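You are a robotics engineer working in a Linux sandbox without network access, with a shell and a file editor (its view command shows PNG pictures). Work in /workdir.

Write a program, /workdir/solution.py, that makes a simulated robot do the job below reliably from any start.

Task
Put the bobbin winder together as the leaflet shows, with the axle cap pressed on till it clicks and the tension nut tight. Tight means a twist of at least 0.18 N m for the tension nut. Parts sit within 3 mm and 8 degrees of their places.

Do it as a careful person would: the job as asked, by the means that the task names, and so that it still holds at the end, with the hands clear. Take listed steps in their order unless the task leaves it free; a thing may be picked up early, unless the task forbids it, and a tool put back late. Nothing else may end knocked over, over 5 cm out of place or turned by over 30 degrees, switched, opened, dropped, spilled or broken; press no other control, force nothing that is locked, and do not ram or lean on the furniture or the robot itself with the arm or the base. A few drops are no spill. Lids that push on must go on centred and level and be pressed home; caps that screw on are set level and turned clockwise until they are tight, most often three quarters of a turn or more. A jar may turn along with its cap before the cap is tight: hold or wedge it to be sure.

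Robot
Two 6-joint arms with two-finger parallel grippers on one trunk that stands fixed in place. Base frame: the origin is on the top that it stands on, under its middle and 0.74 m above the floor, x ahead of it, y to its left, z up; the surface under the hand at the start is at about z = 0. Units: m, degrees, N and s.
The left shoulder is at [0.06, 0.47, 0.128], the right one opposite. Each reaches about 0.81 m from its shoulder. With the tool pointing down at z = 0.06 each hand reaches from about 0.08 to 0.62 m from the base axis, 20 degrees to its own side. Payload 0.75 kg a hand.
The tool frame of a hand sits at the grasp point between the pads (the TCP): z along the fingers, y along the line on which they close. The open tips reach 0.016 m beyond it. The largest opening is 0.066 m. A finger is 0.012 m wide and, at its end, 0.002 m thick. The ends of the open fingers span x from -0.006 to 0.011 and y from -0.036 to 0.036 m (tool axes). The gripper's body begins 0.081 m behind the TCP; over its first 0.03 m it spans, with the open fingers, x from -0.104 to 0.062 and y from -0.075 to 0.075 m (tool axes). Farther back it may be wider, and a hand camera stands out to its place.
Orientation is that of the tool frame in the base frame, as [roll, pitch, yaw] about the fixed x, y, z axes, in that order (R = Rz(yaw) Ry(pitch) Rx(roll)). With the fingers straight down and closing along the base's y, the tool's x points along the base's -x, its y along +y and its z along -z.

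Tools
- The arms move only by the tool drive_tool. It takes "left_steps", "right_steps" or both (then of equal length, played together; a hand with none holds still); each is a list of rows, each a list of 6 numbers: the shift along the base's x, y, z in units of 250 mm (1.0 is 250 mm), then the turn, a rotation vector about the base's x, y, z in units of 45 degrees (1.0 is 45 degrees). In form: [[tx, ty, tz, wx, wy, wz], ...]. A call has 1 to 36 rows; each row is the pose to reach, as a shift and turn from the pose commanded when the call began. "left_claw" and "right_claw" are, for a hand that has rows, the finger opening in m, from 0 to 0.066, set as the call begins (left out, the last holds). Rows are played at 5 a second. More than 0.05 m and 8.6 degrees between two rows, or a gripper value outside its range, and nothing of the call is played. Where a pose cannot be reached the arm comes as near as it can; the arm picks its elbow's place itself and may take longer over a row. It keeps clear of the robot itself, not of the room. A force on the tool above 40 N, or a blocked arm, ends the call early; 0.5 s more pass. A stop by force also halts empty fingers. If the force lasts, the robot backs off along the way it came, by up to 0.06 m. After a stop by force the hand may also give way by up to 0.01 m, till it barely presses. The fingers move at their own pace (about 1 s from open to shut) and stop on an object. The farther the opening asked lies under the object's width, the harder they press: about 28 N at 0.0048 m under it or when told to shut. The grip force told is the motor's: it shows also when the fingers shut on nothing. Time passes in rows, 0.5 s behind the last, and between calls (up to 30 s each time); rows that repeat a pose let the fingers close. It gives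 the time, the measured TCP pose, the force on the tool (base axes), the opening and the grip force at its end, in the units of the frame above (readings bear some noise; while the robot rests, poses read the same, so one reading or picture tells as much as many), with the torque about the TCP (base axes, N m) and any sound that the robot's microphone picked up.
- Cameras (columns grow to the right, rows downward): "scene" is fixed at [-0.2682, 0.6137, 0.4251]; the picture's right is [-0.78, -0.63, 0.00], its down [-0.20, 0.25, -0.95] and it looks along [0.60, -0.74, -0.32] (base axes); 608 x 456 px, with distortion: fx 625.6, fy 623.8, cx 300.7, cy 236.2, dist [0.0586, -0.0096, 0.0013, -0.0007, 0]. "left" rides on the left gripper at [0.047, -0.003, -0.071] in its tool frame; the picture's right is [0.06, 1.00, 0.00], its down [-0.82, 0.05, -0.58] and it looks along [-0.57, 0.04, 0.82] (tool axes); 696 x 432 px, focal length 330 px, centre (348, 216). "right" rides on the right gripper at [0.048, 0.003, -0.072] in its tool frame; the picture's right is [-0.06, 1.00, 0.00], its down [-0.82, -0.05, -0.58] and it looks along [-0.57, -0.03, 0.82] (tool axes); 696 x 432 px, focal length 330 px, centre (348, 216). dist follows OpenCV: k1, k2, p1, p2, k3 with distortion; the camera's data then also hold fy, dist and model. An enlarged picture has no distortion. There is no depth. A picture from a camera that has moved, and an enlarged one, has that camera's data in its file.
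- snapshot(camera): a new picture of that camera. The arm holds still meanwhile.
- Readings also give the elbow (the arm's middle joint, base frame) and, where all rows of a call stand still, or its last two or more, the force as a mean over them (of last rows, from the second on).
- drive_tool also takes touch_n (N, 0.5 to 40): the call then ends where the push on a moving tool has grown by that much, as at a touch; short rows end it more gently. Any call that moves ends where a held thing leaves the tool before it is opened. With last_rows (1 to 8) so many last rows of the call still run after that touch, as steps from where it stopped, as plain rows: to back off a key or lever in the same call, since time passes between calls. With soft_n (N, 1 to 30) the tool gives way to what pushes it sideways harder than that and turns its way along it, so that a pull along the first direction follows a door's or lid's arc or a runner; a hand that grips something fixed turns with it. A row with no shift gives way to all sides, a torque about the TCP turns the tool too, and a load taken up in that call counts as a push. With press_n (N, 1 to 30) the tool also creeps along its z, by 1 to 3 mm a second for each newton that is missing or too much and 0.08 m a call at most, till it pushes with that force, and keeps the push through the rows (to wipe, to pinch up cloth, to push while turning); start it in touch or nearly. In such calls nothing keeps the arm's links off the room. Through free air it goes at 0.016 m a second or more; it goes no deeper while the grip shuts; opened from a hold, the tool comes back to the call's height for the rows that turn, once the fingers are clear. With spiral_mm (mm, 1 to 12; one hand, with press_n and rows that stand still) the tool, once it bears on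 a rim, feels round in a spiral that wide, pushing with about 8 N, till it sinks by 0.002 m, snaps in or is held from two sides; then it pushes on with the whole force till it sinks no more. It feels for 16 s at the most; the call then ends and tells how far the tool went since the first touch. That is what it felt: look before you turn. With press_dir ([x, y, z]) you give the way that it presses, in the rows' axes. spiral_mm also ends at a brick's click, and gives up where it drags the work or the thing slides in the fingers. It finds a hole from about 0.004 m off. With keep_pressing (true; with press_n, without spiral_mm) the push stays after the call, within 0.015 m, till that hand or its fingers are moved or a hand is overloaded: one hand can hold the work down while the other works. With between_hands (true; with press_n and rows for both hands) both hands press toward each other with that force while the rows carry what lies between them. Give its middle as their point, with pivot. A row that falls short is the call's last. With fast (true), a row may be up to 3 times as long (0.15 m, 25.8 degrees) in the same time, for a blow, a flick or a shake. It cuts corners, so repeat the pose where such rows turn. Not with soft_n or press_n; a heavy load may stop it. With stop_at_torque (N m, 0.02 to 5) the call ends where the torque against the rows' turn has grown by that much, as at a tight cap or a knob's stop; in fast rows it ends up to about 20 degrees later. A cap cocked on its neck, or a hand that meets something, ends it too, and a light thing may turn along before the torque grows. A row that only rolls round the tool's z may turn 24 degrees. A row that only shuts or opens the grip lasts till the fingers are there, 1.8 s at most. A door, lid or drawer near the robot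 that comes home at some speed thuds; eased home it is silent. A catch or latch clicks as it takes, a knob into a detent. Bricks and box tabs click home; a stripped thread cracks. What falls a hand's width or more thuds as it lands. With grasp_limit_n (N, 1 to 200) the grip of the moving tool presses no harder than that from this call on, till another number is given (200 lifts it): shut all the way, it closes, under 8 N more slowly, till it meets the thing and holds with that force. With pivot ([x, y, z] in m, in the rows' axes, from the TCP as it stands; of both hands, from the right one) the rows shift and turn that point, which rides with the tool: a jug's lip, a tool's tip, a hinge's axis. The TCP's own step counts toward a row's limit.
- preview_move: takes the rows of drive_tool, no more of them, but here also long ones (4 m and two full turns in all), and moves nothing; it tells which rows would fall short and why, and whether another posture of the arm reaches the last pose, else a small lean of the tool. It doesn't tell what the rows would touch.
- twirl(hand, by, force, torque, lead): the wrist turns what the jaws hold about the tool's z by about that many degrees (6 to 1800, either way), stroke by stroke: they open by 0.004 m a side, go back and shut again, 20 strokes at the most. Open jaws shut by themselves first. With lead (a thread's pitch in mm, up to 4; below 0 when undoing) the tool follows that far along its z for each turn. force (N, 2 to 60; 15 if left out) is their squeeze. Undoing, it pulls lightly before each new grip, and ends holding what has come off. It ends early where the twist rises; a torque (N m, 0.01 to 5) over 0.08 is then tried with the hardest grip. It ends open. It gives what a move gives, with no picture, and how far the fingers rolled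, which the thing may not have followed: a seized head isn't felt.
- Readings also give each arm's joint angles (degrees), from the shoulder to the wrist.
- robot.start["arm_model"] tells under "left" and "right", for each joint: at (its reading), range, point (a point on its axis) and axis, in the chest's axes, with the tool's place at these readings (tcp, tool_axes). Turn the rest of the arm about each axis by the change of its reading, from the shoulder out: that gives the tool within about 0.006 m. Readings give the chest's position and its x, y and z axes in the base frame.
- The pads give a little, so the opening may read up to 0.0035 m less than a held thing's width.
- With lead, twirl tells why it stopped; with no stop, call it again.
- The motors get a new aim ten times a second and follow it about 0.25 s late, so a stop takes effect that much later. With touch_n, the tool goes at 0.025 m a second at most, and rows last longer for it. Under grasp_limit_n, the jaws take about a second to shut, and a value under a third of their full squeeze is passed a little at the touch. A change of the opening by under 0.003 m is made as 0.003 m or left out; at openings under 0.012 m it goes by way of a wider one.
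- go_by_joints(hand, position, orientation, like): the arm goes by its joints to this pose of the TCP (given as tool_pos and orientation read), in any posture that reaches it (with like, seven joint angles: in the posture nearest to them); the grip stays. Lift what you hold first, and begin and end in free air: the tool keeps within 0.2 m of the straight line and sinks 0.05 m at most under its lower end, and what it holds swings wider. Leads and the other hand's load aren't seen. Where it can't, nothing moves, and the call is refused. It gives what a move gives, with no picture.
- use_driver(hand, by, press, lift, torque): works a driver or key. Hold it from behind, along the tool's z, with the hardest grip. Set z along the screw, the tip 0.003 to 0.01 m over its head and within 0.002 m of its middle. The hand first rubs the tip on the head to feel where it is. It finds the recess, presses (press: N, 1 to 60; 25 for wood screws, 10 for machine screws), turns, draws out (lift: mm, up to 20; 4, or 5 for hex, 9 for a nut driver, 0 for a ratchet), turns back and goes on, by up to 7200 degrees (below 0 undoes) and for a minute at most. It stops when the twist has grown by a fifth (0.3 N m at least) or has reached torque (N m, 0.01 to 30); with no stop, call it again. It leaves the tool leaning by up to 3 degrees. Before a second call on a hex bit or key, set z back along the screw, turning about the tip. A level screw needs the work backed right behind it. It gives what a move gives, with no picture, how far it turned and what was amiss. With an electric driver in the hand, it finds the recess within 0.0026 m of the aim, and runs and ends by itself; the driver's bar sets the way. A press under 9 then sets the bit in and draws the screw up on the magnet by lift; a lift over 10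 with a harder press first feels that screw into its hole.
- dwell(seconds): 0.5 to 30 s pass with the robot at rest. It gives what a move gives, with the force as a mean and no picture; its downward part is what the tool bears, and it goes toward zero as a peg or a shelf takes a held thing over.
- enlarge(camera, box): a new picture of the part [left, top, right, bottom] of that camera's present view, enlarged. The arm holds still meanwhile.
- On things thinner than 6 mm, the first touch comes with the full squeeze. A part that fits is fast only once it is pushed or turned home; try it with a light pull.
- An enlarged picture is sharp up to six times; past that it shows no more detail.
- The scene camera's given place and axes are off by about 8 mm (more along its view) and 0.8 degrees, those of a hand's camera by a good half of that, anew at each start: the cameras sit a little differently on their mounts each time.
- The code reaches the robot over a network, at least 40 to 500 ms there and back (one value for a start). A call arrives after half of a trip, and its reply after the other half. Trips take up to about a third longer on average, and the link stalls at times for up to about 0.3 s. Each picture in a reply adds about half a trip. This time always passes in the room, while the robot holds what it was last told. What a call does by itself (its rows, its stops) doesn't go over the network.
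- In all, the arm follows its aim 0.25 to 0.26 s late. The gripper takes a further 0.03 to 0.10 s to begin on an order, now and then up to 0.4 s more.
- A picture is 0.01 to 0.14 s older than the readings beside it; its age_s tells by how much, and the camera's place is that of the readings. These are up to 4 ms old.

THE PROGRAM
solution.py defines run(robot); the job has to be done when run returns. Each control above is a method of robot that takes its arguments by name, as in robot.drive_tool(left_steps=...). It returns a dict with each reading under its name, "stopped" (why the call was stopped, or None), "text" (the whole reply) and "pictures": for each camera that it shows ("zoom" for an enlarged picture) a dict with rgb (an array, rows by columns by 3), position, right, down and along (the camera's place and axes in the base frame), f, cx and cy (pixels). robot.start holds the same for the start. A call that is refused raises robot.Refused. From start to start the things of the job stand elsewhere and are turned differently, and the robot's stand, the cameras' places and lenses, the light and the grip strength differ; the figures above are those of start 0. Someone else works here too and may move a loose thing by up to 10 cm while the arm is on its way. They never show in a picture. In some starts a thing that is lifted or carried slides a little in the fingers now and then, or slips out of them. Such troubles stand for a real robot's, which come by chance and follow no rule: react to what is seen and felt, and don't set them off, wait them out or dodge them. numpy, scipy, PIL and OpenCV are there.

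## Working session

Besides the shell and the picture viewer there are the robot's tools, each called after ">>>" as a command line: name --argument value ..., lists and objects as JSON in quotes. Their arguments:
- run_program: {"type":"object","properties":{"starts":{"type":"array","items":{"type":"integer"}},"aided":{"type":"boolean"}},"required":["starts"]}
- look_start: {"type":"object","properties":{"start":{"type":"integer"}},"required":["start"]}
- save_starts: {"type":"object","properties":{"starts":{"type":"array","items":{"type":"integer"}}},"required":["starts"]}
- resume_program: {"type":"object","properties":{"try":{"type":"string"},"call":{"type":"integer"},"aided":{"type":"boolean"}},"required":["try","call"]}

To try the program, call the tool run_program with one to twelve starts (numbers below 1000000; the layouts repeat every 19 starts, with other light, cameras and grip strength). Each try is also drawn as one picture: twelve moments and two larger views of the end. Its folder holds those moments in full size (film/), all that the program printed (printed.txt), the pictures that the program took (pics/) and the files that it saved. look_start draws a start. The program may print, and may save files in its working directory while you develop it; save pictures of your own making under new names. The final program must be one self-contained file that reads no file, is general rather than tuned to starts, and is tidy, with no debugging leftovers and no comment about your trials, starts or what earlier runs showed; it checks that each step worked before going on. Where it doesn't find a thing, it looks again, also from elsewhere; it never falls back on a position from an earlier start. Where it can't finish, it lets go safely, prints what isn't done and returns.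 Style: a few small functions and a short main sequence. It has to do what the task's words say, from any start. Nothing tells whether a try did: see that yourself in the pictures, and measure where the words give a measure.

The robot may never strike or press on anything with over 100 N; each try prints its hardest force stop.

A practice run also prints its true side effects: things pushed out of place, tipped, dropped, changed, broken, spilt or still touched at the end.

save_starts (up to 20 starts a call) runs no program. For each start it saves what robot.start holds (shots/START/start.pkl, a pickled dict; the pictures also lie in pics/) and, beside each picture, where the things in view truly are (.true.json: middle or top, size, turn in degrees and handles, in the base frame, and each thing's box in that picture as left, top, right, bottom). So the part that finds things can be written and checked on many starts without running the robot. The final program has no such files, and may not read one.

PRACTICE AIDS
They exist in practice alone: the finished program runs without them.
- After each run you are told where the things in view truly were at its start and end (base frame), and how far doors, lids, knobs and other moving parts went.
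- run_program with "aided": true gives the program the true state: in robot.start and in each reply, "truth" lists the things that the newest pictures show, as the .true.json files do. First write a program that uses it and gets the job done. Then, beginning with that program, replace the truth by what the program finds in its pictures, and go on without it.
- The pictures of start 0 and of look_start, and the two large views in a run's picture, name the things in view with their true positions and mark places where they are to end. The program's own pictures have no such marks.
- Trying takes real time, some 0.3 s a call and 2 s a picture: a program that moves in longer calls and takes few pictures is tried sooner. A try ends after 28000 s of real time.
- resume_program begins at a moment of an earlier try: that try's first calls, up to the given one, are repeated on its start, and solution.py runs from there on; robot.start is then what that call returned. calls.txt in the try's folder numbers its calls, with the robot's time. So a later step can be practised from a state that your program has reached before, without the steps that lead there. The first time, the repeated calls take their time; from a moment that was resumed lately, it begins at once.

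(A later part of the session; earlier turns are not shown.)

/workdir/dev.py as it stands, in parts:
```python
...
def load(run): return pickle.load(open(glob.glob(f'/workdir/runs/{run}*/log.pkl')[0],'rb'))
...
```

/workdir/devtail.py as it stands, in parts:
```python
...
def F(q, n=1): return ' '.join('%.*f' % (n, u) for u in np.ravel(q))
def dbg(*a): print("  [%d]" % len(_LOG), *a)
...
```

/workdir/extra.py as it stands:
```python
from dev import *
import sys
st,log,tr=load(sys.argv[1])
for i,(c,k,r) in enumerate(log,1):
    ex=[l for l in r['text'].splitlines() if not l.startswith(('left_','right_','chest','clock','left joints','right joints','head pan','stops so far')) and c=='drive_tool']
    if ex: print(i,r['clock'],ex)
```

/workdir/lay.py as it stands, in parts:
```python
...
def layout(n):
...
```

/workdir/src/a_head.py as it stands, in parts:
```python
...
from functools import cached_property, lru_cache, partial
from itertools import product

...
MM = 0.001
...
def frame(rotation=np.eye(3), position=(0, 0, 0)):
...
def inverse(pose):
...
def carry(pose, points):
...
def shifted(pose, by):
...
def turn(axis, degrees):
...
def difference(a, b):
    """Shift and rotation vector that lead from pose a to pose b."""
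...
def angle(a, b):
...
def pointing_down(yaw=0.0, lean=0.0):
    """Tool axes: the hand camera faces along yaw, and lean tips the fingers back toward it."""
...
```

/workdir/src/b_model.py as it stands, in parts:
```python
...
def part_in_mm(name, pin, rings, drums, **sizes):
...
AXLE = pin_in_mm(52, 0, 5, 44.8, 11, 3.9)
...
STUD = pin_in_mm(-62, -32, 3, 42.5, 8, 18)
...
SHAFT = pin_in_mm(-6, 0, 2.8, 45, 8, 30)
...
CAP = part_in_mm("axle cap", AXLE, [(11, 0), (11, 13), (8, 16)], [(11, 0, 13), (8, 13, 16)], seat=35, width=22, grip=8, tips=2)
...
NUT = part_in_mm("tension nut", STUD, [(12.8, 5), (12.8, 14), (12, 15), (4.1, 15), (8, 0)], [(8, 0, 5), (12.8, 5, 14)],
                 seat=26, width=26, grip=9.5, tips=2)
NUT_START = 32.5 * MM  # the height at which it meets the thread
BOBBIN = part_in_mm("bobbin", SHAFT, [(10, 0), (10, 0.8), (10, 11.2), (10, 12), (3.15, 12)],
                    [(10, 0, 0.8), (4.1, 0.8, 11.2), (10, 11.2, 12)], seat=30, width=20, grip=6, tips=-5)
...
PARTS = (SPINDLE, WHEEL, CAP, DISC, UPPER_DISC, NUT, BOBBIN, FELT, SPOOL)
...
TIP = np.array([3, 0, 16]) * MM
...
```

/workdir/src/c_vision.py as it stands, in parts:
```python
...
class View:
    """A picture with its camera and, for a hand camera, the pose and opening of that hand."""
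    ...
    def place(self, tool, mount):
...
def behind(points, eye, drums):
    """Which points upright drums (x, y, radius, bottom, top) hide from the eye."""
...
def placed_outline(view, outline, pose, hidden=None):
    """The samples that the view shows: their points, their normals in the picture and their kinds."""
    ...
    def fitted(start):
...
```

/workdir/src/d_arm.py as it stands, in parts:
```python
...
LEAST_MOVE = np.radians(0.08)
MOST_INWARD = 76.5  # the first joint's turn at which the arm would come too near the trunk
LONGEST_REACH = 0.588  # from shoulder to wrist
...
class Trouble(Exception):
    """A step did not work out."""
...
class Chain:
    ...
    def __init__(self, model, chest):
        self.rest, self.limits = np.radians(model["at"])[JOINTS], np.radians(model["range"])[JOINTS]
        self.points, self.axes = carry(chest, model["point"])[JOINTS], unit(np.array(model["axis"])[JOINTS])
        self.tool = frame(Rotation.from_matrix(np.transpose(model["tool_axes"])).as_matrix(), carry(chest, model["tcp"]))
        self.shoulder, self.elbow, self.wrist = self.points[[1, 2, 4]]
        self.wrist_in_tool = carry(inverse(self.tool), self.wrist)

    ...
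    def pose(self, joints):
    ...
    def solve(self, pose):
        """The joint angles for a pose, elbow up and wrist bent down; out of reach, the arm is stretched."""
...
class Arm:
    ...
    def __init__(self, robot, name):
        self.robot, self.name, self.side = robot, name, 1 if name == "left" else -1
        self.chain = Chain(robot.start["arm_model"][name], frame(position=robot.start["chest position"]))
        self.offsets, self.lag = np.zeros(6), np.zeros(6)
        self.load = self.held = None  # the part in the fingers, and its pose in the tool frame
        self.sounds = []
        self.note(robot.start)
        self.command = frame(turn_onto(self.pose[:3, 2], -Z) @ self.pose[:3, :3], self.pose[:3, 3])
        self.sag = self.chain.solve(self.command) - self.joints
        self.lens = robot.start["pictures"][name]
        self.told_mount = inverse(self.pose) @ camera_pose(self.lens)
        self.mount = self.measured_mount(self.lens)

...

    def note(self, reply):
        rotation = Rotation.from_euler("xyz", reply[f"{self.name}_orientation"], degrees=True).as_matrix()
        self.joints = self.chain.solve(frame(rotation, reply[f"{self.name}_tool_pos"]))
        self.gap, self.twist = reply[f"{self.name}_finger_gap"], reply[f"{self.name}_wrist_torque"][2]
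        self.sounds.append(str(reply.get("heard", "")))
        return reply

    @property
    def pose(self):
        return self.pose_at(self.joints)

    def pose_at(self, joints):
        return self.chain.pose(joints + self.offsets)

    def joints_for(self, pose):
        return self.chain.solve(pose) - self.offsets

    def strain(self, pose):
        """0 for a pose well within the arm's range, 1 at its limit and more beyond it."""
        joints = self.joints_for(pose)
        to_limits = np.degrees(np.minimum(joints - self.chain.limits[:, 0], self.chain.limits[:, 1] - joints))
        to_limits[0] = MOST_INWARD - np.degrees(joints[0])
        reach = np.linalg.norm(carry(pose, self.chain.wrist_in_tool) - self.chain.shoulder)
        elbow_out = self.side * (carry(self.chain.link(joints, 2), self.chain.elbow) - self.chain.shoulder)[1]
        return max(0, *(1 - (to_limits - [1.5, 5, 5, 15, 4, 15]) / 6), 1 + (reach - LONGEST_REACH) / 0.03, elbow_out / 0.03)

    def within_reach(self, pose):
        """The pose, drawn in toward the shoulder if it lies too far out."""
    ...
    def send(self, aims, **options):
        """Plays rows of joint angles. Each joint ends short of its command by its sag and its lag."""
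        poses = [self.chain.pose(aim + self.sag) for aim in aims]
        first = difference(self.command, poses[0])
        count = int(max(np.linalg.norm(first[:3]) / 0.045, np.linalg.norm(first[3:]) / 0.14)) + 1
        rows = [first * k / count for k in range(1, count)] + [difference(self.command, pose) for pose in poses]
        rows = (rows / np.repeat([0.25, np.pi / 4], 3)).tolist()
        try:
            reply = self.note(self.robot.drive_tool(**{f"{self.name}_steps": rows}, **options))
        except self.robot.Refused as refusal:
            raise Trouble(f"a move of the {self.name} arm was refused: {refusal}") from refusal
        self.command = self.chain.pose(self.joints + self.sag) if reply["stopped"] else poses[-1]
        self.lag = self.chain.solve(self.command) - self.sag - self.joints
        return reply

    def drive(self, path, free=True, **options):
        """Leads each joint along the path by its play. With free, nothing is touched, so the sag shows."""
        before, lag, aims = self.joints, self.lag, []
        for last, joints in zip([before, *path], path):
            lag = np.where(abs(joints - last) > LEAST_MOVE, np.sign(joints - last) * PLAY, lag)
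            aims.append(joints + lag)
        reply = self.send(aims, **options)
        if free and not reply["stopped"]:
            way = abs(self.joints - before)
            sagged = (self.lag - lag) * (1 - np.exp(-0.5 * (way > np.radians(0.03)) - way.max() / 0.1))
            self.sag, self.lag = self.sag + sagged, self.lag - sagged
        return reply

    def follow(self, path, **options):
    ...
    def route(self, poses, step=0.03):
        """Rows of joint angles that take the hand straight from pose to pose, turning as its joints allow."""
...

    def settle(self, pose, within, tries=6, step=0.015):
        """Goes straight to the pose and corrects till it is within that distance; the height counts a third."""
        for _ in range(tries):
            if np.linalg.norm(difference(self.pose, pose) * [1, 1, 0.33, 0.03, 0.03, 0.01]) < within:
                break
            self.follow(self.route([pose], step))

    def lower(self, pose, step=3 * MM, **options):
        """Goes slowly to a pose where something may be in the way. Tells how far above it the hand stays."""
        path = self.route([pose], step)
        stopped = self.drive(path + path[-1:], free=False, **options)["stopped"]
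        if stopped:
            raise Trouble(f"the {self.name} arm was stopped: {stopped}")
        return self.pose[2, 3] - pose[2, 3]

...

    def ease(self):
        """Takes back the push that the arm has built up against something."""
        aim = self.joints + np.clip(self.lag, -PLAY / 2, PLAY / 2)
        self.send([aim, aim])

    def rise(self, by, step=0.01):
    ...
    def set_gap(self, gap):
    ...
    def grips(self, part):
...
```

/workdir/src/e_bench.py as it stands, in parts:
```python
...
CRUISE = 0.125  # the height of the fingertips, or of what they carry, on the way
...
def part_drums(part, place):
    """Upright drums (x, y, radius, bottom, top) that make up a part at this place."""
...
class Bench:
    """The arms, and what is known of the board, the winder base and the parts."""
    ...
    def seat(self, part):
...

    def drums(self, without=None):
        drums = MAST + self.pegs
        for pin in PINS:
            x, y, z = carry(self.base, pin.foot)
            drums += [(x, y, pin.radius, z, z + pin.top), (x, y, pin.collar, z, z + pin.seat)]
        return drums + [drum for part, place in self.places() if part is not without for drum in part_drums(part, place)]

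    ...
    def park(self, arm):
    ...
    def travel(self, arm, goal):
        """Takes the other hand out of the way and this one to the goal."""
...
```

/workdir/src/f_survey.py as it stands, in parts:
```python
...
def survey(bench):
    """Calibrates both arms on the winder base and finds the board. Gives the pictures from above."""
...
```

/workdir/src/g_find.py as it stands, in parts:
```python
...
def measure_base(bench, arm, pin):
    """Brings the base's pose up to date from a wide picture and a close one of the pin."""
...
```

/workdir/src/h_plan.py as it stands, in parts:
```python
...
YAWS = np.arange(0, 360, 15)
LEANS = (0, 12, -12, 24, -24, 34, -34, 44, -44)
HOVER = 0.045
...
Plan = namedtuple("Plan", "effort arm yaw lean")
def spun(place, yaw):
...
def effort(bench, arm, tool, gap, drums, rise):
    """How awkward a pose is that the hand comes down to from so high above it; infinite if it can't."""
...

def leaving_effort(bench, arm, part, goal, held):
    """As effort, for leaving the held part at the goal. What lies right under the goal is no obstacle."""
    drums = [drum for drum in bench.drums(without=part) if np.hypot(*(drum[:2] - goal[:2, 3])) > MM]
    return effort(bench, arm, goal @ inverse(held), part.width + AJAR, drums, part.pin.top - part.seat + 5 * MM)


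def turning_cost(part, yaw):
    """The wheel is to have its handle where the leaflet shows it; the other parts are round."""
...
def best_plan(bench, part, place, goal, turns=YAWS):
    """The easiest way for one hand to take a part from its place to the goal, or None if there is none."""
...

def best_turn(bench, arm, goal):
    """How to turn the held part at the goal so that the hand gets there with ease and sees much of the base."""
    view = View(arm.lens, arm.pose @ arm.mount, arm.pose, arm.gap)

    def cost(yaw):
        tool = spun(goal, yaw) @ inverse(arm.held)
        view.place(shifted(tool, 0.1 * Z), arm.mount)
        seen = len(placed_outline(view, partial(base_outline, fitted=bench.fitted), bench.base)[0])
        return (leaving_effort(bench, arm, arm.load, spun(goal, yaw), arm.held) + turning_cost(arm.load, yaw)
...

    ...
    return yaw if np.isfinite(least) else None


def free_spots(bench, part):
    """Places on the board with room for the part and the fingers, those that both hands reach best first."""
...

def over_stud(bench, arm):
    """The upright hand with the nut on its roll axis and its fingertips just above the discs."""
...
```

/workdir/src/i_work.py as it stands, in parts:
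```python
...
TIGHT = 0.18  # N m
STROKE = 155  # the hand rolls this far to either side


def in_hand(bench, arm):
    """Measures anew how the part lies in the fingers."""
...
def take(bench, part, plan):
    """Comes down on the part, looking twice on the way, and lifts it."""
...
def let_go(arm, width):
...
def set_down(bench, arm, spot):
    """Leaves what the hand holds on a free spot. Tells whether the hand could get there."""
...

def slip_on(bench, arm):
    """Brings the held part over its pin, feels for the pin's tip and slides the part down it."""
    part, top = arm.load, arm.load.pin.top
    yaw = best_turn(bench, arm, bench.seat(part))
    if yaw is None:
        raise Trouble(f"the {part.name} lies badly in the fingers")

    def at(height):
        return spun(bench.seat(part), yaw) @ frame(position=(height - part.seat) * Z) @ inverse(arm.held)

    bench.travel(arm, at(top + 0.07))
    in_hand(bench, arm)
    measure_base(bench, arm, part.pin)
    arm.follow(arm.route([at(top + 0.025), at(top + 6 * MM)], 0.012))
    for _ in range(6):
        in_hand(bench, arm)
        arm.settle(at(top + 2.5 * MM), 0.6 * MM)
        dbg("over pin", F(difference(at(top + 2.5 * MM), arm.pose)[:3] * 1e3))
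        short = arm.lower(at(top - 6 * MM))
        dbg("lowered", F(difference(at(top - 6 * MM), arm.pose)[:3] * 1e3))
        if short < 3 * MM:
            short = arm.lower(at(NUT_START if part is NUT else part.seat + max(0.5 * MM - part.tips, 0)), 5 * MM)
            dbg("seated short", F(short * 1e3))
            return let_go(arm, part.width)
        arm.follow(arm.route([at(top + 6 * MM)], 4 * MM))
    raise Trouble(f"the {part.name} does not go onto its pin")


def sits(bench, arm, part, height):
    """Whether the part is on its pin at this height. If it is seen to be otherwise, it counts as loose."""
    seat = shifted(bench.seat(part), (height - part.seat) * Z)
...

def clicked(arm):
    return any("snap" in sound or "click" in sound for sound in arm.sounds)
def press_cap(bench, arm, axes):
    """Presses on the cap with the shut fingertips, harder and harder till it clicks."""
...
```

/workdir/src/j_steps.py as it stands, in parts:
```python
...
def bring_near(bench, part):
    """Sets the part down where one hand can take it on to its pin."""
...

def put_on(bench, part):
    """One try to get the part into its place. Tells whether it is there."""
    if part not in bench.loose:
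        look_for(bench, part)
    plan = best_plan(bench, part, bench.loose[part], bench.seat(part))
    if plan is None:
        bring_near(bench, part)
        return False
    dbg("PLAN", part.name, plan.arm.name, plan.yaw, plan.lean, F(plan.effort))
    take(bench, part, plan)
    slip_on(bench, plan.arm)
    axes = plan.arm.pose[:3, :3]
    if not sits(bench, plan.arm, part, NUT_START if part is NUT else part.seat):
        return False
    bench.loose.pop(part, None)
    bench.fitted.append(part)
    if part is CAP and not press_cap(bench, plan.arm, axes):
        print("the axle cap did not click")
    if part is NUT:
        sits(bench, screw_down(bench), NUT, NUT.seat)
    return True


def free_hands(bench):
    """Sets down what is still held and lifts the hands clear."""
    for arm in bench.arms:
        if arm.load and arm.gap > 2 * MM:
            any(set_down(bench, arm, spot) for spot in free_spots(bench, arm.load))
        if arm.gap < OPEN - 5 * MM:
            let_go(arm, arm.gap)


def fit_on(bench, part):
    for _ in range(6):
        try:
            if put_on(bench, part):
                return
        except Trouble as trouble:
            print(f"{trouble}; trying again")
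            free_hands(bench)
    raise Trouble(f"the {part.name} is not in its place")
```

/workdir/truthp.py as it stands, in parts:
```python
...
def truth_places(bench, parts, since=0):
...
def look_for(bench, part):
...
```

```bash
cd /workdir; cp -r src src_bak1; python3 - <<'E'
import re
def sub(f,a,b,n=1):
    s=open(f).read(); assert s.count(a)>=1,(f,a); open(f,'w').write(s.replace(a,b) if n==0 else s.replace(a,b,n))
def cut(f,start,end,new):
    s=open(f).read(); i=s.index(start); j=s.index(end,i) if end else len(s); open(f,'w').write(s[:i]+new+s[j:])
sub('src/a_head.py','from itertools import product','from itertools import groupby, product')
f='src/b_model.py'
cut(f,'BOBBIN = ','FELT = ','''BOBBIN = part_in_mm("bobbin", SHAFT, [(10.3, 0), (10.3, 0.8), (10.3, 11.2), (10.3, 12), (3.15, 12)],
                    [(10.3, 0, 0.8), (4.1, 0.8, 11.2), (10.3, 11.2, 12)], seat=30, width=20.6, grip=6, tips=-5)
''')
cut(f,'KNOB = ','PARTS = ','')
f='src/d_arm.py'
sub(f,'''        self.joints = self.chain.solve(frame(rotation, reply[f"{self.name}_tool_pos"]))
        self.gap, self.twist = reply[f"{self.name}_finger_gap"], reply[f"{self.name}_wrist_torque"][2]
''','''        self.joints = self.chain.solve(frame(rotation, reply[f"{self.name}_tool_pos"]))
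        self.gap, self.twist = reply[f"{self.name}_finger_gap"], -rotation[:, 2] @ reply[f"{self.name}_wrist_torque"]
''')
sub(f,'''        self.points, self.axes = carry(chest''','''        self.limits[0, 1] = MOST_INWARD
        self.points, self.axes = carry(chest''')
sub(f,"MOST_INWARD = 76.5  #","MOST_INWARD = np.radians(76.3)  #")
sub(f,'''        to_limits[0] = MOST_INWARD - np.degrees(joints[0])
''','')
sub(f,"poses = [self.chain.pose(aim + self.sag) for aim in aims]","poses = [self.chain.pose(np.clip(aim + self.sag, *self.chain.limits.T)) for aim in aims]")
sub(f,'''        self.command = self.chain.pose(self.joints + self.sag) if reply["stopped"] else poses[-1]
''','''        reply["short"] = reply["stopped"] or "out of reach" in reply["text"]
        self.command = self.chain.pose(self.joints + self.sag) if reply["short"] else poses[-1]
''')
sub(f,'''        if free and not reply["stopped"]:''','''        if free and not reply["short"]:''')
cut(f,'    def settle(','    def lower(','''    def settle(self, pose, within, tries=6, step=0.015):
        """Goes straight to the pose and corrects till it is within that distance; the height counts a third."""
        def off():
            return np.linalg.norm(difference(self.pose, pose) * [1, 1, 0.33, 0.03, 0.03, 0.01])

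        for _ in range(tries):
            if off() > within:
                self.follow(self.route([pose], step))
        if off() > within + 3 * MM:
            raise Trouble(f"the {self.name} hand does not get to its place")

''')
cut(f,'    @property\n    def rolled','    def ease(','''    def sweep(self, poses, **options):
        """Goes through poses a few degrees apart. Tells whether it was stopped on the way."""
        path = [self.joints_for(pose) for pose in poses]
        return any(self.drive(rows, free=False, **options)["stopped"] for rows in np.array_split(path, len(path) // 25 + 1))

''')
f='src/h_plan.py'
cut(f,'def over_stud',None,'''def pressing_pose(bench, yaw, lean, above=0.0):
    """The shut hand with its fingertips on the axle cap."""
    axes = pointing_down(yaw, lean)
    return frame(axes, carry(bench.seat(CAP), (CAP.height + above) * Z) - axes @ TIP)


def best_press(bench):
    """The easiest way to press on the axle cap."""
    plans = [Plan(effort(bench, arm, pressing_pose(bench, yaw, lean), 0.0, beside(bench, AXLE), HOVER) + (lean / 15) ** 2
                  + 0.1 * abs(arm.joints_for(pressing_pose(bench, yaw, lean))[5]), arm, yaw, lean)
             for arm, yaw, lean in product(bench.arms, YAWS, LEANS)]
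    return min(plans, key=lambda plan: plan.effort)


def nut_pose(bench, yaw, lean, above=0.0):
    """The hand with the nut's rim on its roll axis and its fingertips just above the discs."""
    axes = pointing_down(yaw, lean)
    return frame(axes, carry(bench.seat(NUT), (0.011 + above) * Z) - 0.009 * axes[:, 2])


def best_stroke(bench):
    """The longest clockwise sweep round the stud that a hand can make with little lean; its yaw is a list."""
    yaws, drums, plans = np.arange(360, 0, -7.5), beside(bench, STUD), []
    for arm, lean in product(bench.arms, (0, 8, -8, 14, -14, 20, -20, 26, -26, 32, -32, 40, -40)):
        efforts = [effort(bench, arm, nut_pose(bench, yaw, lean), NUT.width + 0.012, drums, 0.02) for yaw in yaws]
        for free, run in groupby(2 * list(zip(yaws, efforts)), key=lambda pair: pair[1] < 0.8):
            run, costs = zip(*run)
            if free and len(run) > 4:
                plans.append(Plan(np.mean(costs) + abs(lean) / 20 - len(run) / 8, arm, run, lean))
    if not plans:
        raise Trouble("no hand can turn the tension nut where it is")
    return min(plans, key=lambda plan: plan.effort)
''')
sub(f,'''def leaving_effort(bench, arm, part, goal, held):''','''def beside(bench, pin):
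    """The drums of everything but this pin and what is on it."""
    return [drum for drum in bench.drums() if np.hypot(*(drum[:2] - carry(bench.base, pin.foot)[:2])) > MM]


def leaving_effort(bench, arm, part, goal, held):''')
E
cat > t6.py <<'E'
from lay import *
import time,sys
for n in map(int,sys.argv[1:]) if sys.argv[1:] else range(19):
    b,T=layout(n); b.pegs=[]
    for a in b.arms: a.load=None
    t=time.time(); out=f'{n} '
    for part in PARTS:
        if part in b.loose:
            p=best_plan(b,part,b.loose[part],b.seat(part)); out+=f'| {part.name.split()[-1][:3]} '+(f'{p.arm.name[0]}{p.lean} {p.effort:.1f}' if p else 'NONE'); del b.loose[part]
        b.fitted.append(part)
        if part is CAP: p=best_press(b); out+=f' P{p.arm.name[0]}{p.lean} {p.effort:.1f}'
        if part is NUT: p=best_stroke(b); out+=f' S{p.arm.name[0]}{p.lean} {len(p.yaw)*7.5-7.5:.0f}'
    print(out,'t %.0f'%(time.time()-t))
E
python3 t6.py
```

```text
Traceback (most recent call last):
  File "/workdir/t6.py", line 4, in <module>
    b,T=layout(n); b.pegs=[]
        ~~~~~~^^^
  File "/workdir/lay.py", line 18, in layout
    a.chain=Chain(st['arm_model'][name],frame(position=st['chest position'])); a.offsets=np.zeros(6); a.lag=np.zeros(6); a.note(st)
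                                                                                                                         ~~~~~~^^^^
  File "<string>", line 601, in note
AttributeError: 'Arm' object has no attribute 'sounds'
```

```bash
cd /workdir; sed -i 's/a.lag=np.zeros(6); a.note(st)/a.lag=np.zeros(6); a.sounds=[]; a.note(st)/' lay.py; python3 t6.py
```

```text
0 | spi r0 0.0| whe r12 0.4| cap r12 0.4 Pl0 0.4| dis l0 0.2| dis l0 0.2| nut l-24 1.9 Sr0 315| bob r0 0.0| fel l12 0.4| spo r12 0.8 t 3
1 | spi r12 0.6| whe r0 0.1| cap r-34 4.4 Pr0 0.0| dis l0 0.1| dis l0 0.1 Sl0 308| bob r0 0.0| fel l0 0.0| spo r12 0.4 t 2
2 | spi r12 1.3| whe r0 0.0| cap r24 1.9 Pr0 0.0| dis l12 1.0| dis l12 1.1| nut l24 1.5 Sr0 308| bob r0 0.0| fel l-34 3.6| spo r24 1.7 t 3
3 | spi r0 0.3| whe r0 0.0| cap r12 0.5 Pr0 0.0| dis l0 0.0| dis l0 0.0| nut l12 0.4 Sr0 315| bob r0 0.0| fel l0 0.0| spo l0 0.1 t 2
4 | spi l24 1.7| whe r0 0.1| cap r34 3.1 Pr0 0.0| dis l0 0.0| dis l0 0.0| nut l0 0.0 Sl0 315| bob r0 0.2| fel l0 0.0| spo l24 1.6 t 2
5 | spi r12 0.4| whe r0 0.0| cap r12 0.8 Pr0 0.0| dis l24 1.5| dis l24 1.5| nut l-24 2.0 Sr0 315| bob r0 0.0| fel l-34 4.0| spo r12 0.6 t 3
6 | spi r12 0.5| whe r0 0.0| cap r24 1.4 Pr0 0.0| dis l0 0.2| dis l0 0.2| nut l0 0.3 Sl0 308| bob r0 0.0| fel l0 0.0| spo r0 0.2 t 2
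7 | spi r12 1.1| whe r0 0.0| cap r0 0.3 Pr0 0.0| dis l0 0.0| dis l0 0.0| nut r-24 4.3 Sl0 315| bob r0 0.0| fel l0 0.0| spo r0 0.1 t 2
8 | spi r12 0.6| whe r12 0.9| cap r24 1.5 Pl12 1.0| dis l0 0.1| dis l0 0.0| nut l34 3.0 Sl0 308| bob r0 0.4| fel l0 0.0| spo l0 0.0 t 2
9 | spi r34 3.2| whe r12 0.9| cap r24 1.5 Pl0 0.0| dis l0 0.2| dis l0 0.3| nut l12 0.4 Sl0 308| bob r12 0.4| fel l12 0.4| spo r12 1.0 t 2
10 | spi r12 0.4| whe r0 0.0| cap r12 1.4 Pl0 0.0| dis l24 1.5| dis l24 1.5| nut l-24 2.6 Sl26 105| bob r12 0.4| fel l12 0.5| spo l12 1.1 t 2
11 | spi r12 1.0| whe r0 0.1| cap r34 4.5 Pr0 0.0| dis l0 0.0| dis l0 0.0| nut l24 1.5 Sl0 315| bob r0 0.2| fel l0 0.0| spo l0 0.0 t 2
12 | spi r12 0.4| whe r0 0.3| cap r24 1.9 Pl0 0.0| dis l0 0.0| dis l0 0.0| nut l0 0.0 Sl0 315| bob r12 0.4| fel l12 0.4| spo l12 0.6 t 2
13 | spi r12 0.4| whe r12 0.5| cap r34 3.1 Pr12 0.8| dis l0 0.0| dis l0 0.0| nut l0 0.0 Sl0 308| bob r0 0.0| fel l0 0.2| spo l12 0.5 t 2
14 | spi r24 1.5| whe r34 10.6| cap l0 0.0 Pl0 0.0| dis l-24 1.8| dis l24 1.4| nut r12 0.7 Sr-14 128| bob r24 1.5| fel l12 0.4| spo l12 0.5 t 3
15 | spi r12 0.7| whe r12 0.6| cap r12 0.4 Pl0 0.0| dis l0 0.0| dis l0 0.0| nut l12 0.9 Sl0 308| bob r12 0.4| fel l0 0.0| spo l0 0.2 t 2
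16 | whe r0 0.1| cap r12 0.4 Pr0 0.0| dis l0 0.4| dis l0 0.3| nut l-24 1.9 Sr0 315| fel l12 0.4| spo l12 0.4 t 2
17 | spi r0 0.2| whe r0 0.1| cap r0 0.4 Pr0 0.0| dis l0 0.0| dis l0 0.0| nut l0 0.1 Sl0 315| bob r0 0.0| fel l0 0.0| spo r0 0.3 t 2
18 | spi r0 0.1| whe r0 0.1| cap r24 1.5 Pr0 0.0| dis l0 0.0| dis l0 0.0| nut l12 0.5 Sl0 308| bob r0 0.1| fel l0 0.0| spo l0 0.1 t 2
```

```bash
cd /workdir; cat > ed.py <<'E'
def sub(f,a,b,n=1):
    f='src/'+f if not f.startswith(('src/','./')) else f
    s=open(f).read(); assert s.count(a)>=1,(f,a); open(f,'w').write(s.replace(a,b) if n==0 else s.replace(a,b,n))
def cut(f,start,end,new):
    f='src/'+f if not f.startswith(('src/','./')) else f
    s=open(f).read(); i=s.index(start); j=s.index(end,i) if end else len(s); open(f,'w').write(s[:i]+new+s[j:])
E
python3 - <<'E'
from ed import *
f='i_work.py'
sub(f,'''STROKE = 155  # the hand rolls this far to either side
''','''PROBE = 8 * MM  # how far under a pin's tip a part is sent to feel whether it has gone on
''')
cut(f,'def slip_on','def sits','''def slip_on(bench, arm):
    """Brings the held part over its pin, feels round for the pin's tip and slides the part down it."""
    part, top = arm.load, arm.load.pin.top
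    yaw = best_turn(bench, arm, bench.seat(part))
    if yaw is None:
        raise Trouble(f"the {part.name} lies badly in the fingers")

    def at(height, aside=(0, 0, 0)):
        return spun(bench.seat(part), yaw) @ frame(position=(height - part.seat) * Z + aside) @ inverse(arm.held)

    bench.travel(arm, clear_view(bench, arm, at(top + 0.07)))
    in_hand(bench, arm)
    measure_base(bench, arm, part.pin)
    arm.follow(arm.route([at(top + 0.05), at(top + 0.025), at(top + 6 * MM)], 0.012))
    for count in range(12):
        aside = turn(Z, 137.5 * count) @ X * 0.65 * MM * np.sqrt(max(count - 1, 0))
        in_hand(bench, arm)
        arm.settle(at(top + 2.5 * MM, aside), 0.6 * MM)
        dbg("over pin", F(difference(at(top + 2.5 * MM), arm.pose)[:3] * 1e3))
        short = arm.lower(at(top - PROBE, aside))
        dbg("lowered", F(difference(at(top - PROBE), arm.pose)[:3] * 1e3))
        if short < 0.55 * PROBE:
            short = arm.lower(at(NUT_START if part is NUT else part.seat + max(0.5 * MM - part.tips, 0)), 5 * MM)
            dbg("seated short", F(short * 1e3), "PECKS", count + 1)
            return let_go(arm, part.width)
        arm.follow(arm.route([at(top + 6 * MM)], 4 * MM))
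    raise Trouble(f"the {part.name} does not go onto its pin")


''')
cut(f,'def clicked',None,'''def press_cap(bench):
    """Presses on the cap with the shut fingertips, harder and harder till it clicks. Gives the arm that did it."""
    _, arm, yaw, lean = best_press(bench)
    bench.travel(arm, pressing_pose(bench, yaw, lean, 0.07))
    measure_base(bench, arm, AXLE)
    arm.set_gap(0)
    arm.follow(arm.route([pressing_pose(bench, yaw, lean, above) for above in (0.025, 8 * MM)], 0.012))
    arm.settle(pressing_pose(bench, yaw, lean, 6 * MM), 0.8 * MM)
    clicks = bench.clicks()
    for depth in (5, 11, 17, 23, 29):
        reply = arm.drive(arm.route([pressing_pose(bench, yaw, lean, -depth * MM)], 3 * MM), free=False)
        dbg("press", depth, F(difference(pressing_pose(bench, yaw, lean), arm.pose)[:3] * 1e3), reply[arm.name + "_ft_force"], reply.get("heard"), clicks)
        if bench.clicks() > clicks or reply["stopped"]:
            break
    arm.ease()
    arm.rise(0.05)
    if not bench.clicks():
        raise Trouble("the axle cap did not click")
    return arm


def is_tight(arm, poses, idle):
    """Turns the gripped nut on in small steps and tells whether its twist passes the mark."""
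    for pose in poses:
        arm.sweep([pose])
        dbg("twist", F(arm.twist - idle, 2), F(arm.gap * 1e3))
        if arm.twist - idle > TIGHT + 0.04:
            return True
    return False


def screw_down(bench):
    """Turns the nut clockwise, stroke by stroke, till it is tight. Gives the arm that did it."""
    _, arm, yaws, lean = best_stroke(bench)
    dbg("STROKE", arm.name, lean, yaws[0], len(yaws))
    arm.set_gap(NUT.width + 0.012)
    bench.travel(arm, nut_pose(bench, yaws[len(yaws) // 2], lean, 0.07))
    measure_base(bench, arm, STUD)
    stroke, idle = [nut_pose(bench, yaw, lean) for yaw in yaws], []
    arm.follow(arm.route([shifted(stroke[len(yaws) // 2], above * Z) for above in (0.025, 4 * MM)], 0.012))
    arm.settle(stroke[len(yaws) // 2], MM)
    stiff = False
    for _ in range(3 + 480 // len(yaws)):
        nearest = min(range(len(yaws)), key=lambda k: angle(stroke[k][:3, 1], arm.pose[:3, 1]))
        arm.sweep(stroke[nearest::-1])
        idle.append(-arm.twist)
        arm.set_gap(0)
        dbg("stroke", F(difference(stroke[0], arm.pose)[:3] * 1e3), F(idle[-1], 2), F(arm.gap * 1e3))
        if not arm.grips(NUT):
            break
        if stiff and is_tight(arm, [nut_pose(bench, yaws[0] - by, lean) for by in range(6, 34, 3)], np.median(idle)):
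            let_go(arm, NUT.width)
            return arm
        stiff = arm.sweep(stroke[5 * stiff + 1:], stop_at_torque=0.12)
        dbg("   end", stiff, F(arm.twist, 2), F(difference(stroke[-1], arm.pose)[:3] * 1e3))
        arm.set_gap(NUT.width + 0.012)
    let_go(arm, NUT.width)
    raise Trouble("the tension nut does not come tight")
''')
sub('e_bench.py','''    def drums(self, without=None):''','''    def clicks(self):
        return sum(arm.clicks for arm in self.arms)

    def drums(self, without=None):''')
sub('d_arm.py','self.sounds = []','self.clicks = 0')
sub('d_arm.py','self.sounds.append(str(reply.get("heard", "")))','self.clicks += any(sound in str(reply.get("heard")) for sound in ("snap", "click"))')
sub('./lay.py','a.sounds=[]','a.clicks=0')
f='h_plan.py'
cut(f,'def best_turn','def free_spots','''def base_in_sight(bench, arm, tool):
    """How many samples of the base's outline the camera would see past the fingers and their load."""
    view = View(arm.lens, tool @ arm.mount, tool, arm.gap)
    drums = part_drums(arm.load, tool @ arm.held)
    outline = partial(base_outline, fitted=bench.fitted)
    return len(placed_outline(view, outline, bench.base, lambda _, points: behind(points, view.eye, drums))[0])


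def clear_view(bench, arm, tool):
    """This pose, or one beside it if the load would hide the base."""
    def cost(aside):
        pose = arm.within_reach(shifted(tool, aside * tool[:3, 1]))
        return max(arm.strain(pose), 0.9) * 3 + abs(aside) * 4 - min(base_in_sight(bench, arm, pose), 160) / 100

    return shifted(tool, min((0, 0.05, -0.05, 0.09, -0.09), key=cost) * tool[:3, 1])


def best_turn(bench, arm, goal):
    """How to turn the held part at the goal so that the hand gets there with ease and sees much of the base."""
    def cost(yaw):
        tool = spun(goal, yaw) @ inverse(arm.held)
        return (leaving_effort(bench, arm, arm.load, spun(goal, yaw), arm.held) + turning_cost(arm.load, yaw)
                + 0.1 * abs(arm.joints_for(tool)[5] - arm.joints[5]) - base_in_sight(bench, arm, shifted(tool, 0.1 * Z)) / 150)

    least, yaw = min((cost(yaw), yaw) for yaw in YAWS)
    return yaw if np.isfinite(least) else None


''')
f='j_steps.py'
cut(f,'def put_on',None,'''def put_on(bench, part):
    """One try to get the part into its place."""
    if part not in bench.loose:
        look_for(bench, part)
    plan = best_plan(bench, part, bench.loose[part], bench.seat(part))
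    if plan is None:
        return bring_near(bench, part)
    dbg("PLAN", part.name, plan.arm.name, plan.yaw, plan.lean, F(plan.effort))
    take(bench, part, plan)
    slip_on(bench, plan.arm)
    if sits(bench, plan.arm, part, NUT_START if part is NUT else part.seat):
        bench.loose.pop(part, None)
        bench.fitted.append(part)
        bench.arms[0].clicks *= part is CAP
        bench.arms[1].clicks *= part is CAP


def free_hands(bench):
    """Sets down what is still held and lifts the hands clear."""
    for arm in bench.arms:
        if arm.load and arm.gap > 2 * MM:
            any(set_down(bench, arm, spot) for spot in free_spots(bench, arm.load))
        if arm.load or carry(arm.pose, TIP)[2] < CRUISE - 0.02:
            let_go(arm, arm.gap)


def fit_on(bench, part):
    fasten = {CAP: press_cap, NUT: screw_down}.get(part)
    for _ in range(6):
        try:
            if part not in bench.fitted:
                put_on(bench, part)
            if part in bench.fitted and (not fasten or sits(bench, fasten(bench), part, part.seat)):
                return
        except Trouble as trouble:
            print(f"{trouble}; trying again")
            dbg("TROUBLE", trouble)
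            free_hands(bench)
    raise Trouble(f"the {part.name} is not in its place")
''')
E
cat > main_aided.py <<'E'
E
cat truthp.py > main_aided.py; cat >> main_aided.py <<'E'
def run(robot):
    bench = Bench(robot)
    survey(bench)
    truth_places(bench, PARTS)
    for part in PARTS:
        fit_on(bench, part)
    for arm in bench.arms: bench.park(arm)
    print('DONE')
E
python3 build.py main_aided.py; python3 t6.py 10
```

```text
1415 lines
10 | spi r12 0.4| whe r0 0.0| cap r12 1.4 Pl0 0.0| dis l24 1.5| dis l24 1.5| nut l-24 2.6 Sl26 105| bob r12 0.4| fel l12 0.5| spo l12 1.1 t 2
```

>>> run_program --starts '[10,14]' --aided true

```text
start 10: the program ran to its end; ended at 850 s after 455 calls; force stops 0; side effects: none; picture: runs/027_start10/film.png
truly, at the start (base frame, m): winder base middle [0.205, 0.015, 0.042], turned -24.0 degrees; crank wheel middle [0.33, -0.166, 0.027], turned -90.0 degrees; tyred spindle middle [0.158, -0.306, 0.027], turned 177.0 degrees; brass bobbin middle [0.172, -0.192, 0.02], turned -90.0 degrees; tension disc middle [0.242, 0.228, 0.016], turned -90.0 degrees; tension disc middle [0.242, 0.158, 0.016], turned -90.0 degrees; spool felt middle [0.317, 0.228, 0.017], turned -90.0 degrees; thread spool middle [0.383, 0.031, 0.034], turned 10.0 degrees; axle cap middle [0.082, -0.215, 0.014], turned -168.0 degrees; tension nut middle [0.183, 0.316, 0.008], turned 147.0 degrees; bobbin winder board middle [0.242, -0.022, 0.009], turned -90.0 degrees; bobbin winder leaflet middle [0.53, -0.002, 0.133], turned -88.0 degrees; blue toddler t-shirt middle [0.289, -0.506, 0.032], its own corners (two of the hem, then the upper outer ends) [[0.368, -0.502, 0.001], [0.296, -0.51, 0.001], [0.24, -0.408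, 0.001], [0.344, -0.583, 0.001]], the middle of its top edge [0.205, -0.483, 0.005], 20% lying open
truly, at the end (base frame, m): winder base middle [0.204, 0.014, 0.042], turned -23.0 degrees; crank wheel middle [0.252, -0.007, 0.051], turned -25.0 degrees; tyred spindle middle [0.199, 0.017, 0.051], turned 172.0 degrees; brass bobbin middle [0.199, 0.016, 0.062], turned -152.0 degrees; tension disc middle [0.135, 0.01, 0.05], turned -66.0 degrees; tension disc middle [0.135, 0.009, 0.046], turned -55.0 degrees; spool felt middle [0.145, 0.074, 0.029], turned -22.0 degrees; thread spool middle [0.146, 0.075, 0.059], turned -98.0 degrees; axle cap middle [0.252, -0.007, 0.069], turned 37.0 degrees; tension nut middle [0.135, 0.009, 0.059], turned -133.0 degrees; blue toddler t-shirt middle [0.289, -0.506, 0.032], its own corners (two of the hem, then the upper outer ends) [[0.368, -0.502, 0.001], [0.296, -0.51, 0.001], [0.24, -0.408, 0.001], [0.344, -0.583, 0.001]], the middle of its top edge [0.205, -0.483, 0.005], 20% lying open; bobbin winder board middle [0.242, -0.021, 0.009], turned -90.0 degrees
7] over pin -0.5 -0.1 0.3
  [368] lowered 0.1 -0.5 1.6
  [369] seated short 1.7 PECKS 1
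  [374] measure spool felt moved -0.4 -0.2 -0.2 tilt 2.0 share 0.75 188
  [374] PLAN thread spool left 300 -12 1.2
  [377] measure thread spool moved -1.6 3.3 2.7 tilt 0.2 share 0.76 221
  [379] measure thread spool moved 0.2 -0.2 -1.1 tilt 0.3 share 0.73 216
  [384] at grasp 0.8 0.4 -0.4
  [387] measure thread spool moved -0.0 0.0 -0.3 tilt 0.2 share 0.71 172
  [387] in hand 13.2 0.1 53.7 axis -11.7 -0.0 gap 29.5
  [389] measure thread spool moved 0.1 0.0 -0.3 tilt 1.0 share 0.79 193
  [389] in hand 13.2 -0.0 53.8 axis -11.7 0.0 gap 29.5
  [391] base moved 0.2 -0.8 0.1 -0.46 -0.18 0.11 share 0.99 159 sd 0.43 0.58 1.23
  [393] measure thread spool moved 0.2 -0.3 -0.5 tilt 0.1 share 0.77 189
  [393] in hand 13.2 -0.0 53.7 axis -11.7 0.0 gap 29.5
  [394] over pin -0.0 0.2 -0.7
  [395] lowered -0.2 0.9 0.1
  [396] seated short 2.7 PECKS 1
  [401] measure thread spool moved 1.2 1.2 4.4 tilt 0.5 share 0.76 220
  [405] base moved -1.4 0.2 0.2 0.18 0.07 -0.35 share 1.00 127 sd 0.34 0.65 2.92
  [406] measure thread spool moved -0.8 0.5 4.4 tilt 0.7 share 1.00 95
  [410] base moved 0.8 0.0 -0.0 -0.15 0.05 0.31 share 0.98 108 sd 0.33 0.29 0.26
  [411] measure thread spool moved 0.9 0.6 3.2 tilt 0.7 share 0.77 232
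  [411] PLAN thread spool left 30 12 0.8
  [415] measure thread spool moved -1.6 0.3 2.1 tilt 0.2 share 0.77 182
  [417] measure thread spool moved -0.4 -0.1 -1.5 tilt 0.3 share 0.72 185
  [419] at grasp 0.3 0.7 -0.9
  [422] measure thread spool moved 0.3 -0.5 -1.0 tilt 0.4 share 0.65 145
  [422] in hand -6.5 -0.1 54.1 axis 11.5 0.1 gap 29.0
  [424] measure thread spool moved 0.1 -0.1 -0.2 tilt 0.4 share 0.71 158
  [424] in hand -6.5 -0.0 54.2 axis 11.6 0.0 gap 29.0
  [426] base moved 0.9 0.8 0.4 0.38 -0.05 -0.09 share 0.99 204 sd 0.07 0.08 0.25
  [428] measure thread spool moved -0.1 0.3 -1.4 tilt 0.1 share 0.70 155
  [428] in hand -6.5 -0.1 54.2 axis 11.5 0.1 gap 29.0
  [434] over pin 1.2 -0.0 -0.4
  [435] lowered 0.8 -0.4 9.5
  [437] measure thread spool moved 0.4 0.7 0.5 tilt 0.7 share 0.68 154
  [437] in hand -6.4 0.5 54.0 axis 11.3 -0.7 gap 29.0
  [443] over pin -0.6 -0.4 -0.2
  [444] lowered -1.3 -0.3 1.3
  [445] seated short 2.5 PECKS 2
  [450] measure thread spool moved -1.1 -0.2 4.2 tilt 0.2 share 0.71 180
  [453] base moved -0.1 -0.4 0.4 -0.01 0.01 0.00 share 1.00 60 sd 1.47 1.79 1.96
  [454] measure thread spool moved 0.4 0.5 2.3 tilt 0.7 share 0.77 229
DONE

start 14: the program ran to its end; ended at 245 s after 142 calls; force stops 0; side effects: none; picture: runs/027_start14/film.png
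truly, at the start (base frame, m): winder base middle [0.415, 0.042, 0.042], turned 83.0 degrees; crank wheel middle [0.412, -0.183, 0.027], turned -131.0 degrees; tyred spindle middle [0.161, -0.105, 0.021], turned 116.0 degrees; brass bobbin middle [0.272, -0.142, 0.02], turned -90.0 degrees; tension disc middle [0.342, 0.278, 0.016], turned -90.0 degrees; tension disc middle [0.342, 0.208, 0.016], turned -90.0 degrees; spool felt middle [0.417, 0.278, 0.017], turned -90.0 degrees; thread spool middle [0.298, 0.135, 0.034], turned -21.0 degrees; axle cap middle [0.25, -0.016, 0.014], turned -143.0 degrees; tension nut middle [0.243, 0.097, 0.014], turned -53.0 degrees; bobbin winder board middle [0.342, 0.028, 0.009], turned -90.0 degrees; bobbin winder leaflet middle [0.622, 0.028, 0.133], turned -90.0 degrees; blue toddler t-shirt middle [0.389, -0.456, 0.032], its own corners (two of the hem, then the upper outer ends) [[0.468, -0.451, 0.001], [0.396, -0.46, 0.001], [0.34, -0.358, 0.001], [0.444, -0.533, 0.001]], the middle of its top edge [0.305, -0.433, 0.005], 20% lying open
truly, at the end (base frame, m): winder base middle [0.415, 0.042, 0.042], turned 83.0 degrees; crank wheel middle [0.372, -0.149, 0.027], turned 5.0 degrees; tyred spindle middle [0.414, 0.036, 0.051], turned -83.0 degrees; brass bobbin middle [0.272, -0.142, 0.02], turned -90.0 degrees; tension disc middle [0.342, 0.278, 0.016], turned -90.0 degrees; tension disc middle [0.342, 0.208, 0.016], turned -90.0 degrees; spool felt middle [0.417, 0.278, 0.017], turned -90.0 degrees; thread spool middle [0.298, 0.135, 0.034], turned -21.0 degrees; axle cap middle [0.25, -0.016, 0.014], turned -143.0 degrees; tension nut middle [0.243, 0.097, 0.014], turned -53.0 degrees; bobbin winder board middle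 [0.342, 0.028, 0.009], turned -90.0 degrees; bobbin winder leaflet middle [0.622, 0.028, 0.133], turned -90.0 degrees; blue toddler t-shirt middle [0.389, -0.456, 0.032], its own corners (two of the hem, then the upper outer ends) [[0.468, -0.451, 0.001], [0.396, -0.46, 0.001], [0.34, -0.358, 0.001], [0.444, -0.533, 0.001]], the middle of its top edge [0.305, -0.433, 0.005], 20% lying open
 [118] base moved 0.0 0.0 0.0 0.00 0.00 0.00 share 0.00 0 sd 20.00 20.00 20.00
the winder base is not where it was; trying again
  [118] TROUBLE the winder base is not where it was
  [126] PLAN crank wheel right 330 -34 3.7
  [129] measure crank wheel moved -0.7 -0.7 -0.7 tilt 0.5 share 0.89 288
  [131] measure crank wheel moved -0.1 0.2 -0.2 tilt 0.5 share 0.83 310
  [133] at grasp -0.2 0.4 -1.0
  [136] measure crank wheel moved 0.0 -0.6 0.2 tilt 0.6 share 0.85 280
  [136] in hand 14.0 -0.0 26.9 axis -32.4 -0.1 gap 25.2
  [138] measure crank wheel moved 0.5 -0.3 -0.1 tilt 1.1 share 0.85 283
  [138] in hand 14.2 -0.1 27.1 axis -32.5 0.1 gap 24.8
  [140] base moved 0.0 0.0 0.0 0.00 0.00 0.00 share 0.00 0 sd 3.00 3.00 3.00
  [140] base moved 0.0 0.0 0.0 0.00 0.00 0.00 share 0.00 0 sd 20.00 20.00 20.00
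the winder base is not where it was; trying again
  [140] TROUBLE the winder base is not where it was
Traceback (most recent call last):
  File "solution.py", line 1313, in fit_on
    put_on(bench, part)
    ~~~~~~^^^^^^^^^^^^^
  File "solution.py", line 1291, in put_on
    slip_on(bench, plan.arm)
    ~~~~~~~^^^^^^^^^^^^^^^^^
  File "solution.py", line 1175, in slip_on
    measure_base(bench, arm, part.pin)
    ~~~~~~~~~~~~^^^^^^^^^^^^^^^^^^^^^^
  File "solution.py", line 948, in measure_base
    raise Trouble("the winder base is not where it was")
<run_path>.Trouble: the winder base is not where it was

During handling of the above exception, another exception occurred:

Traceback (most recent call last):
  File "solution.py", line 1413, in run
    try: _run(_Robot(robot))
         ~~~~^^^^^^^^^^^^^^^
  File "solution.py", line 1352, in run
    fit_on(bench, part)
    ~~~~~~^^^^^^^^^^^^^
  File "solution.py", line 1319, in fit_on
    free_hands(bench)
    ~~~~~~~~~~^^^^^^^
  File "solution.py", line 1303, in free_hands
    any(set_down(bench, arm, spot) for spot in free_spots(bench, arm.load))
    ~~~^^^^^^^^^^^^^^^^^^^^^^^^^^^^^^^^^^^^^^^^^^^^^^^^^^^^^^^^^^^^^^^^^^^^
  File "solution.py", line 1303, in <genexpr>
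    any(set_down(bench, arm, spot) for spot in free_spots(bench, arm.load))
        ~~~~~~~~^^^^^^^^^^^^^^^^^^
  File "solution.py", line 1157, in set_down
    arm.lower(tool)
    ~~~~~~~~~^^^^^^
  File "solution.py", line 707, in lower
    raise Trouble(f"the {self.name} arm was stopped: {stopped}")
<run_path>.Trouble: the right arm was stopped: stopped in row 1 (right hand): the held thing left the tool; the commanded pose is now the measured one
```

```bash
cd /workdir; grep -E "PLAN|PECKS|press|STROKE|twist|TROUBLE" runs/027_start10/printed.txt | cut -c1-130; grep -E "stroke|  end" runs/027_start10/printed.txt | cut -c1-130 | (head -8; echo; tail -8); python3 extra.py 027_start10 | cut -c1-200
```

```text
  [31] PLAN tyred spindle right 240 12 0.4
  [69] seated short 3.4 PECKS 3
  [74] PLAN crank wheel right 150 0 0.0
  [97] seated short 2.0 PECKS 1
  [102] PLAN axle cap right 150 12 1.1
  [125] seated short 1.1 PECKS 1
  [137] press 5 1.7 -0.1 2.0 [2.2, 3.8, 10.6] None 0
  [138] press 11 0.9 0.2 1.3 [1.2, 2.6, 15.4] snap 0
  [142] PLAN tension disc left 30 24 1.5
  [162] seated short 0.1 PECKS 1
  [167] PLAN second tension disc left 45 24 1.5
  [188] seated short 0.8 PECKS 1
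  [193] PLAN tension nut left 300 -24 2.6
  [217] seated short 0.3 PECKS 1
  [222] STROKE right 26 37.5 15
  [316] twist 0.33 28.0
  [321] PLAN bobbin right 165 12 0.4
  [343] seated short 2.5 PECKS 1
  [348] PLAN spool felt left 45 12 0.5
  [369] seated short 1.7 PECKS 1
  [374] PLAN thread spool left 300 -12 1.2
  [396] seated short 2.7 PECKS 1
  [411] PLAN thread spool left 30 12 0.8
  [445] seated short 2.5 PECKS 2
  [231] stroke -0.8 0.9 -0.5 0.04 24.5
  [232]    end False 0.06 -0.5 -0.1 -2.3
  [235] stroke 0.4 0.3 -0.9 0.03 24.3
  [236]    end False -0.02 0.2 -1.8 -2.0
  [239] stroke 1.2 1.2 -1.3 0.04 24.5
  [240]    end False 0.04 0.5 -2.7 -2.9
  [243] stroke 0.8 0.7 -1.0 0.05 24.5
  [244]    end False 0.01 0.3 -2.0 -2.5

138 214.7 ['heard: snap']
312 634.9 ['stopped in row 15 (right hand): the torque grew by the amount asked; the commanded pose is now the measured one']
```

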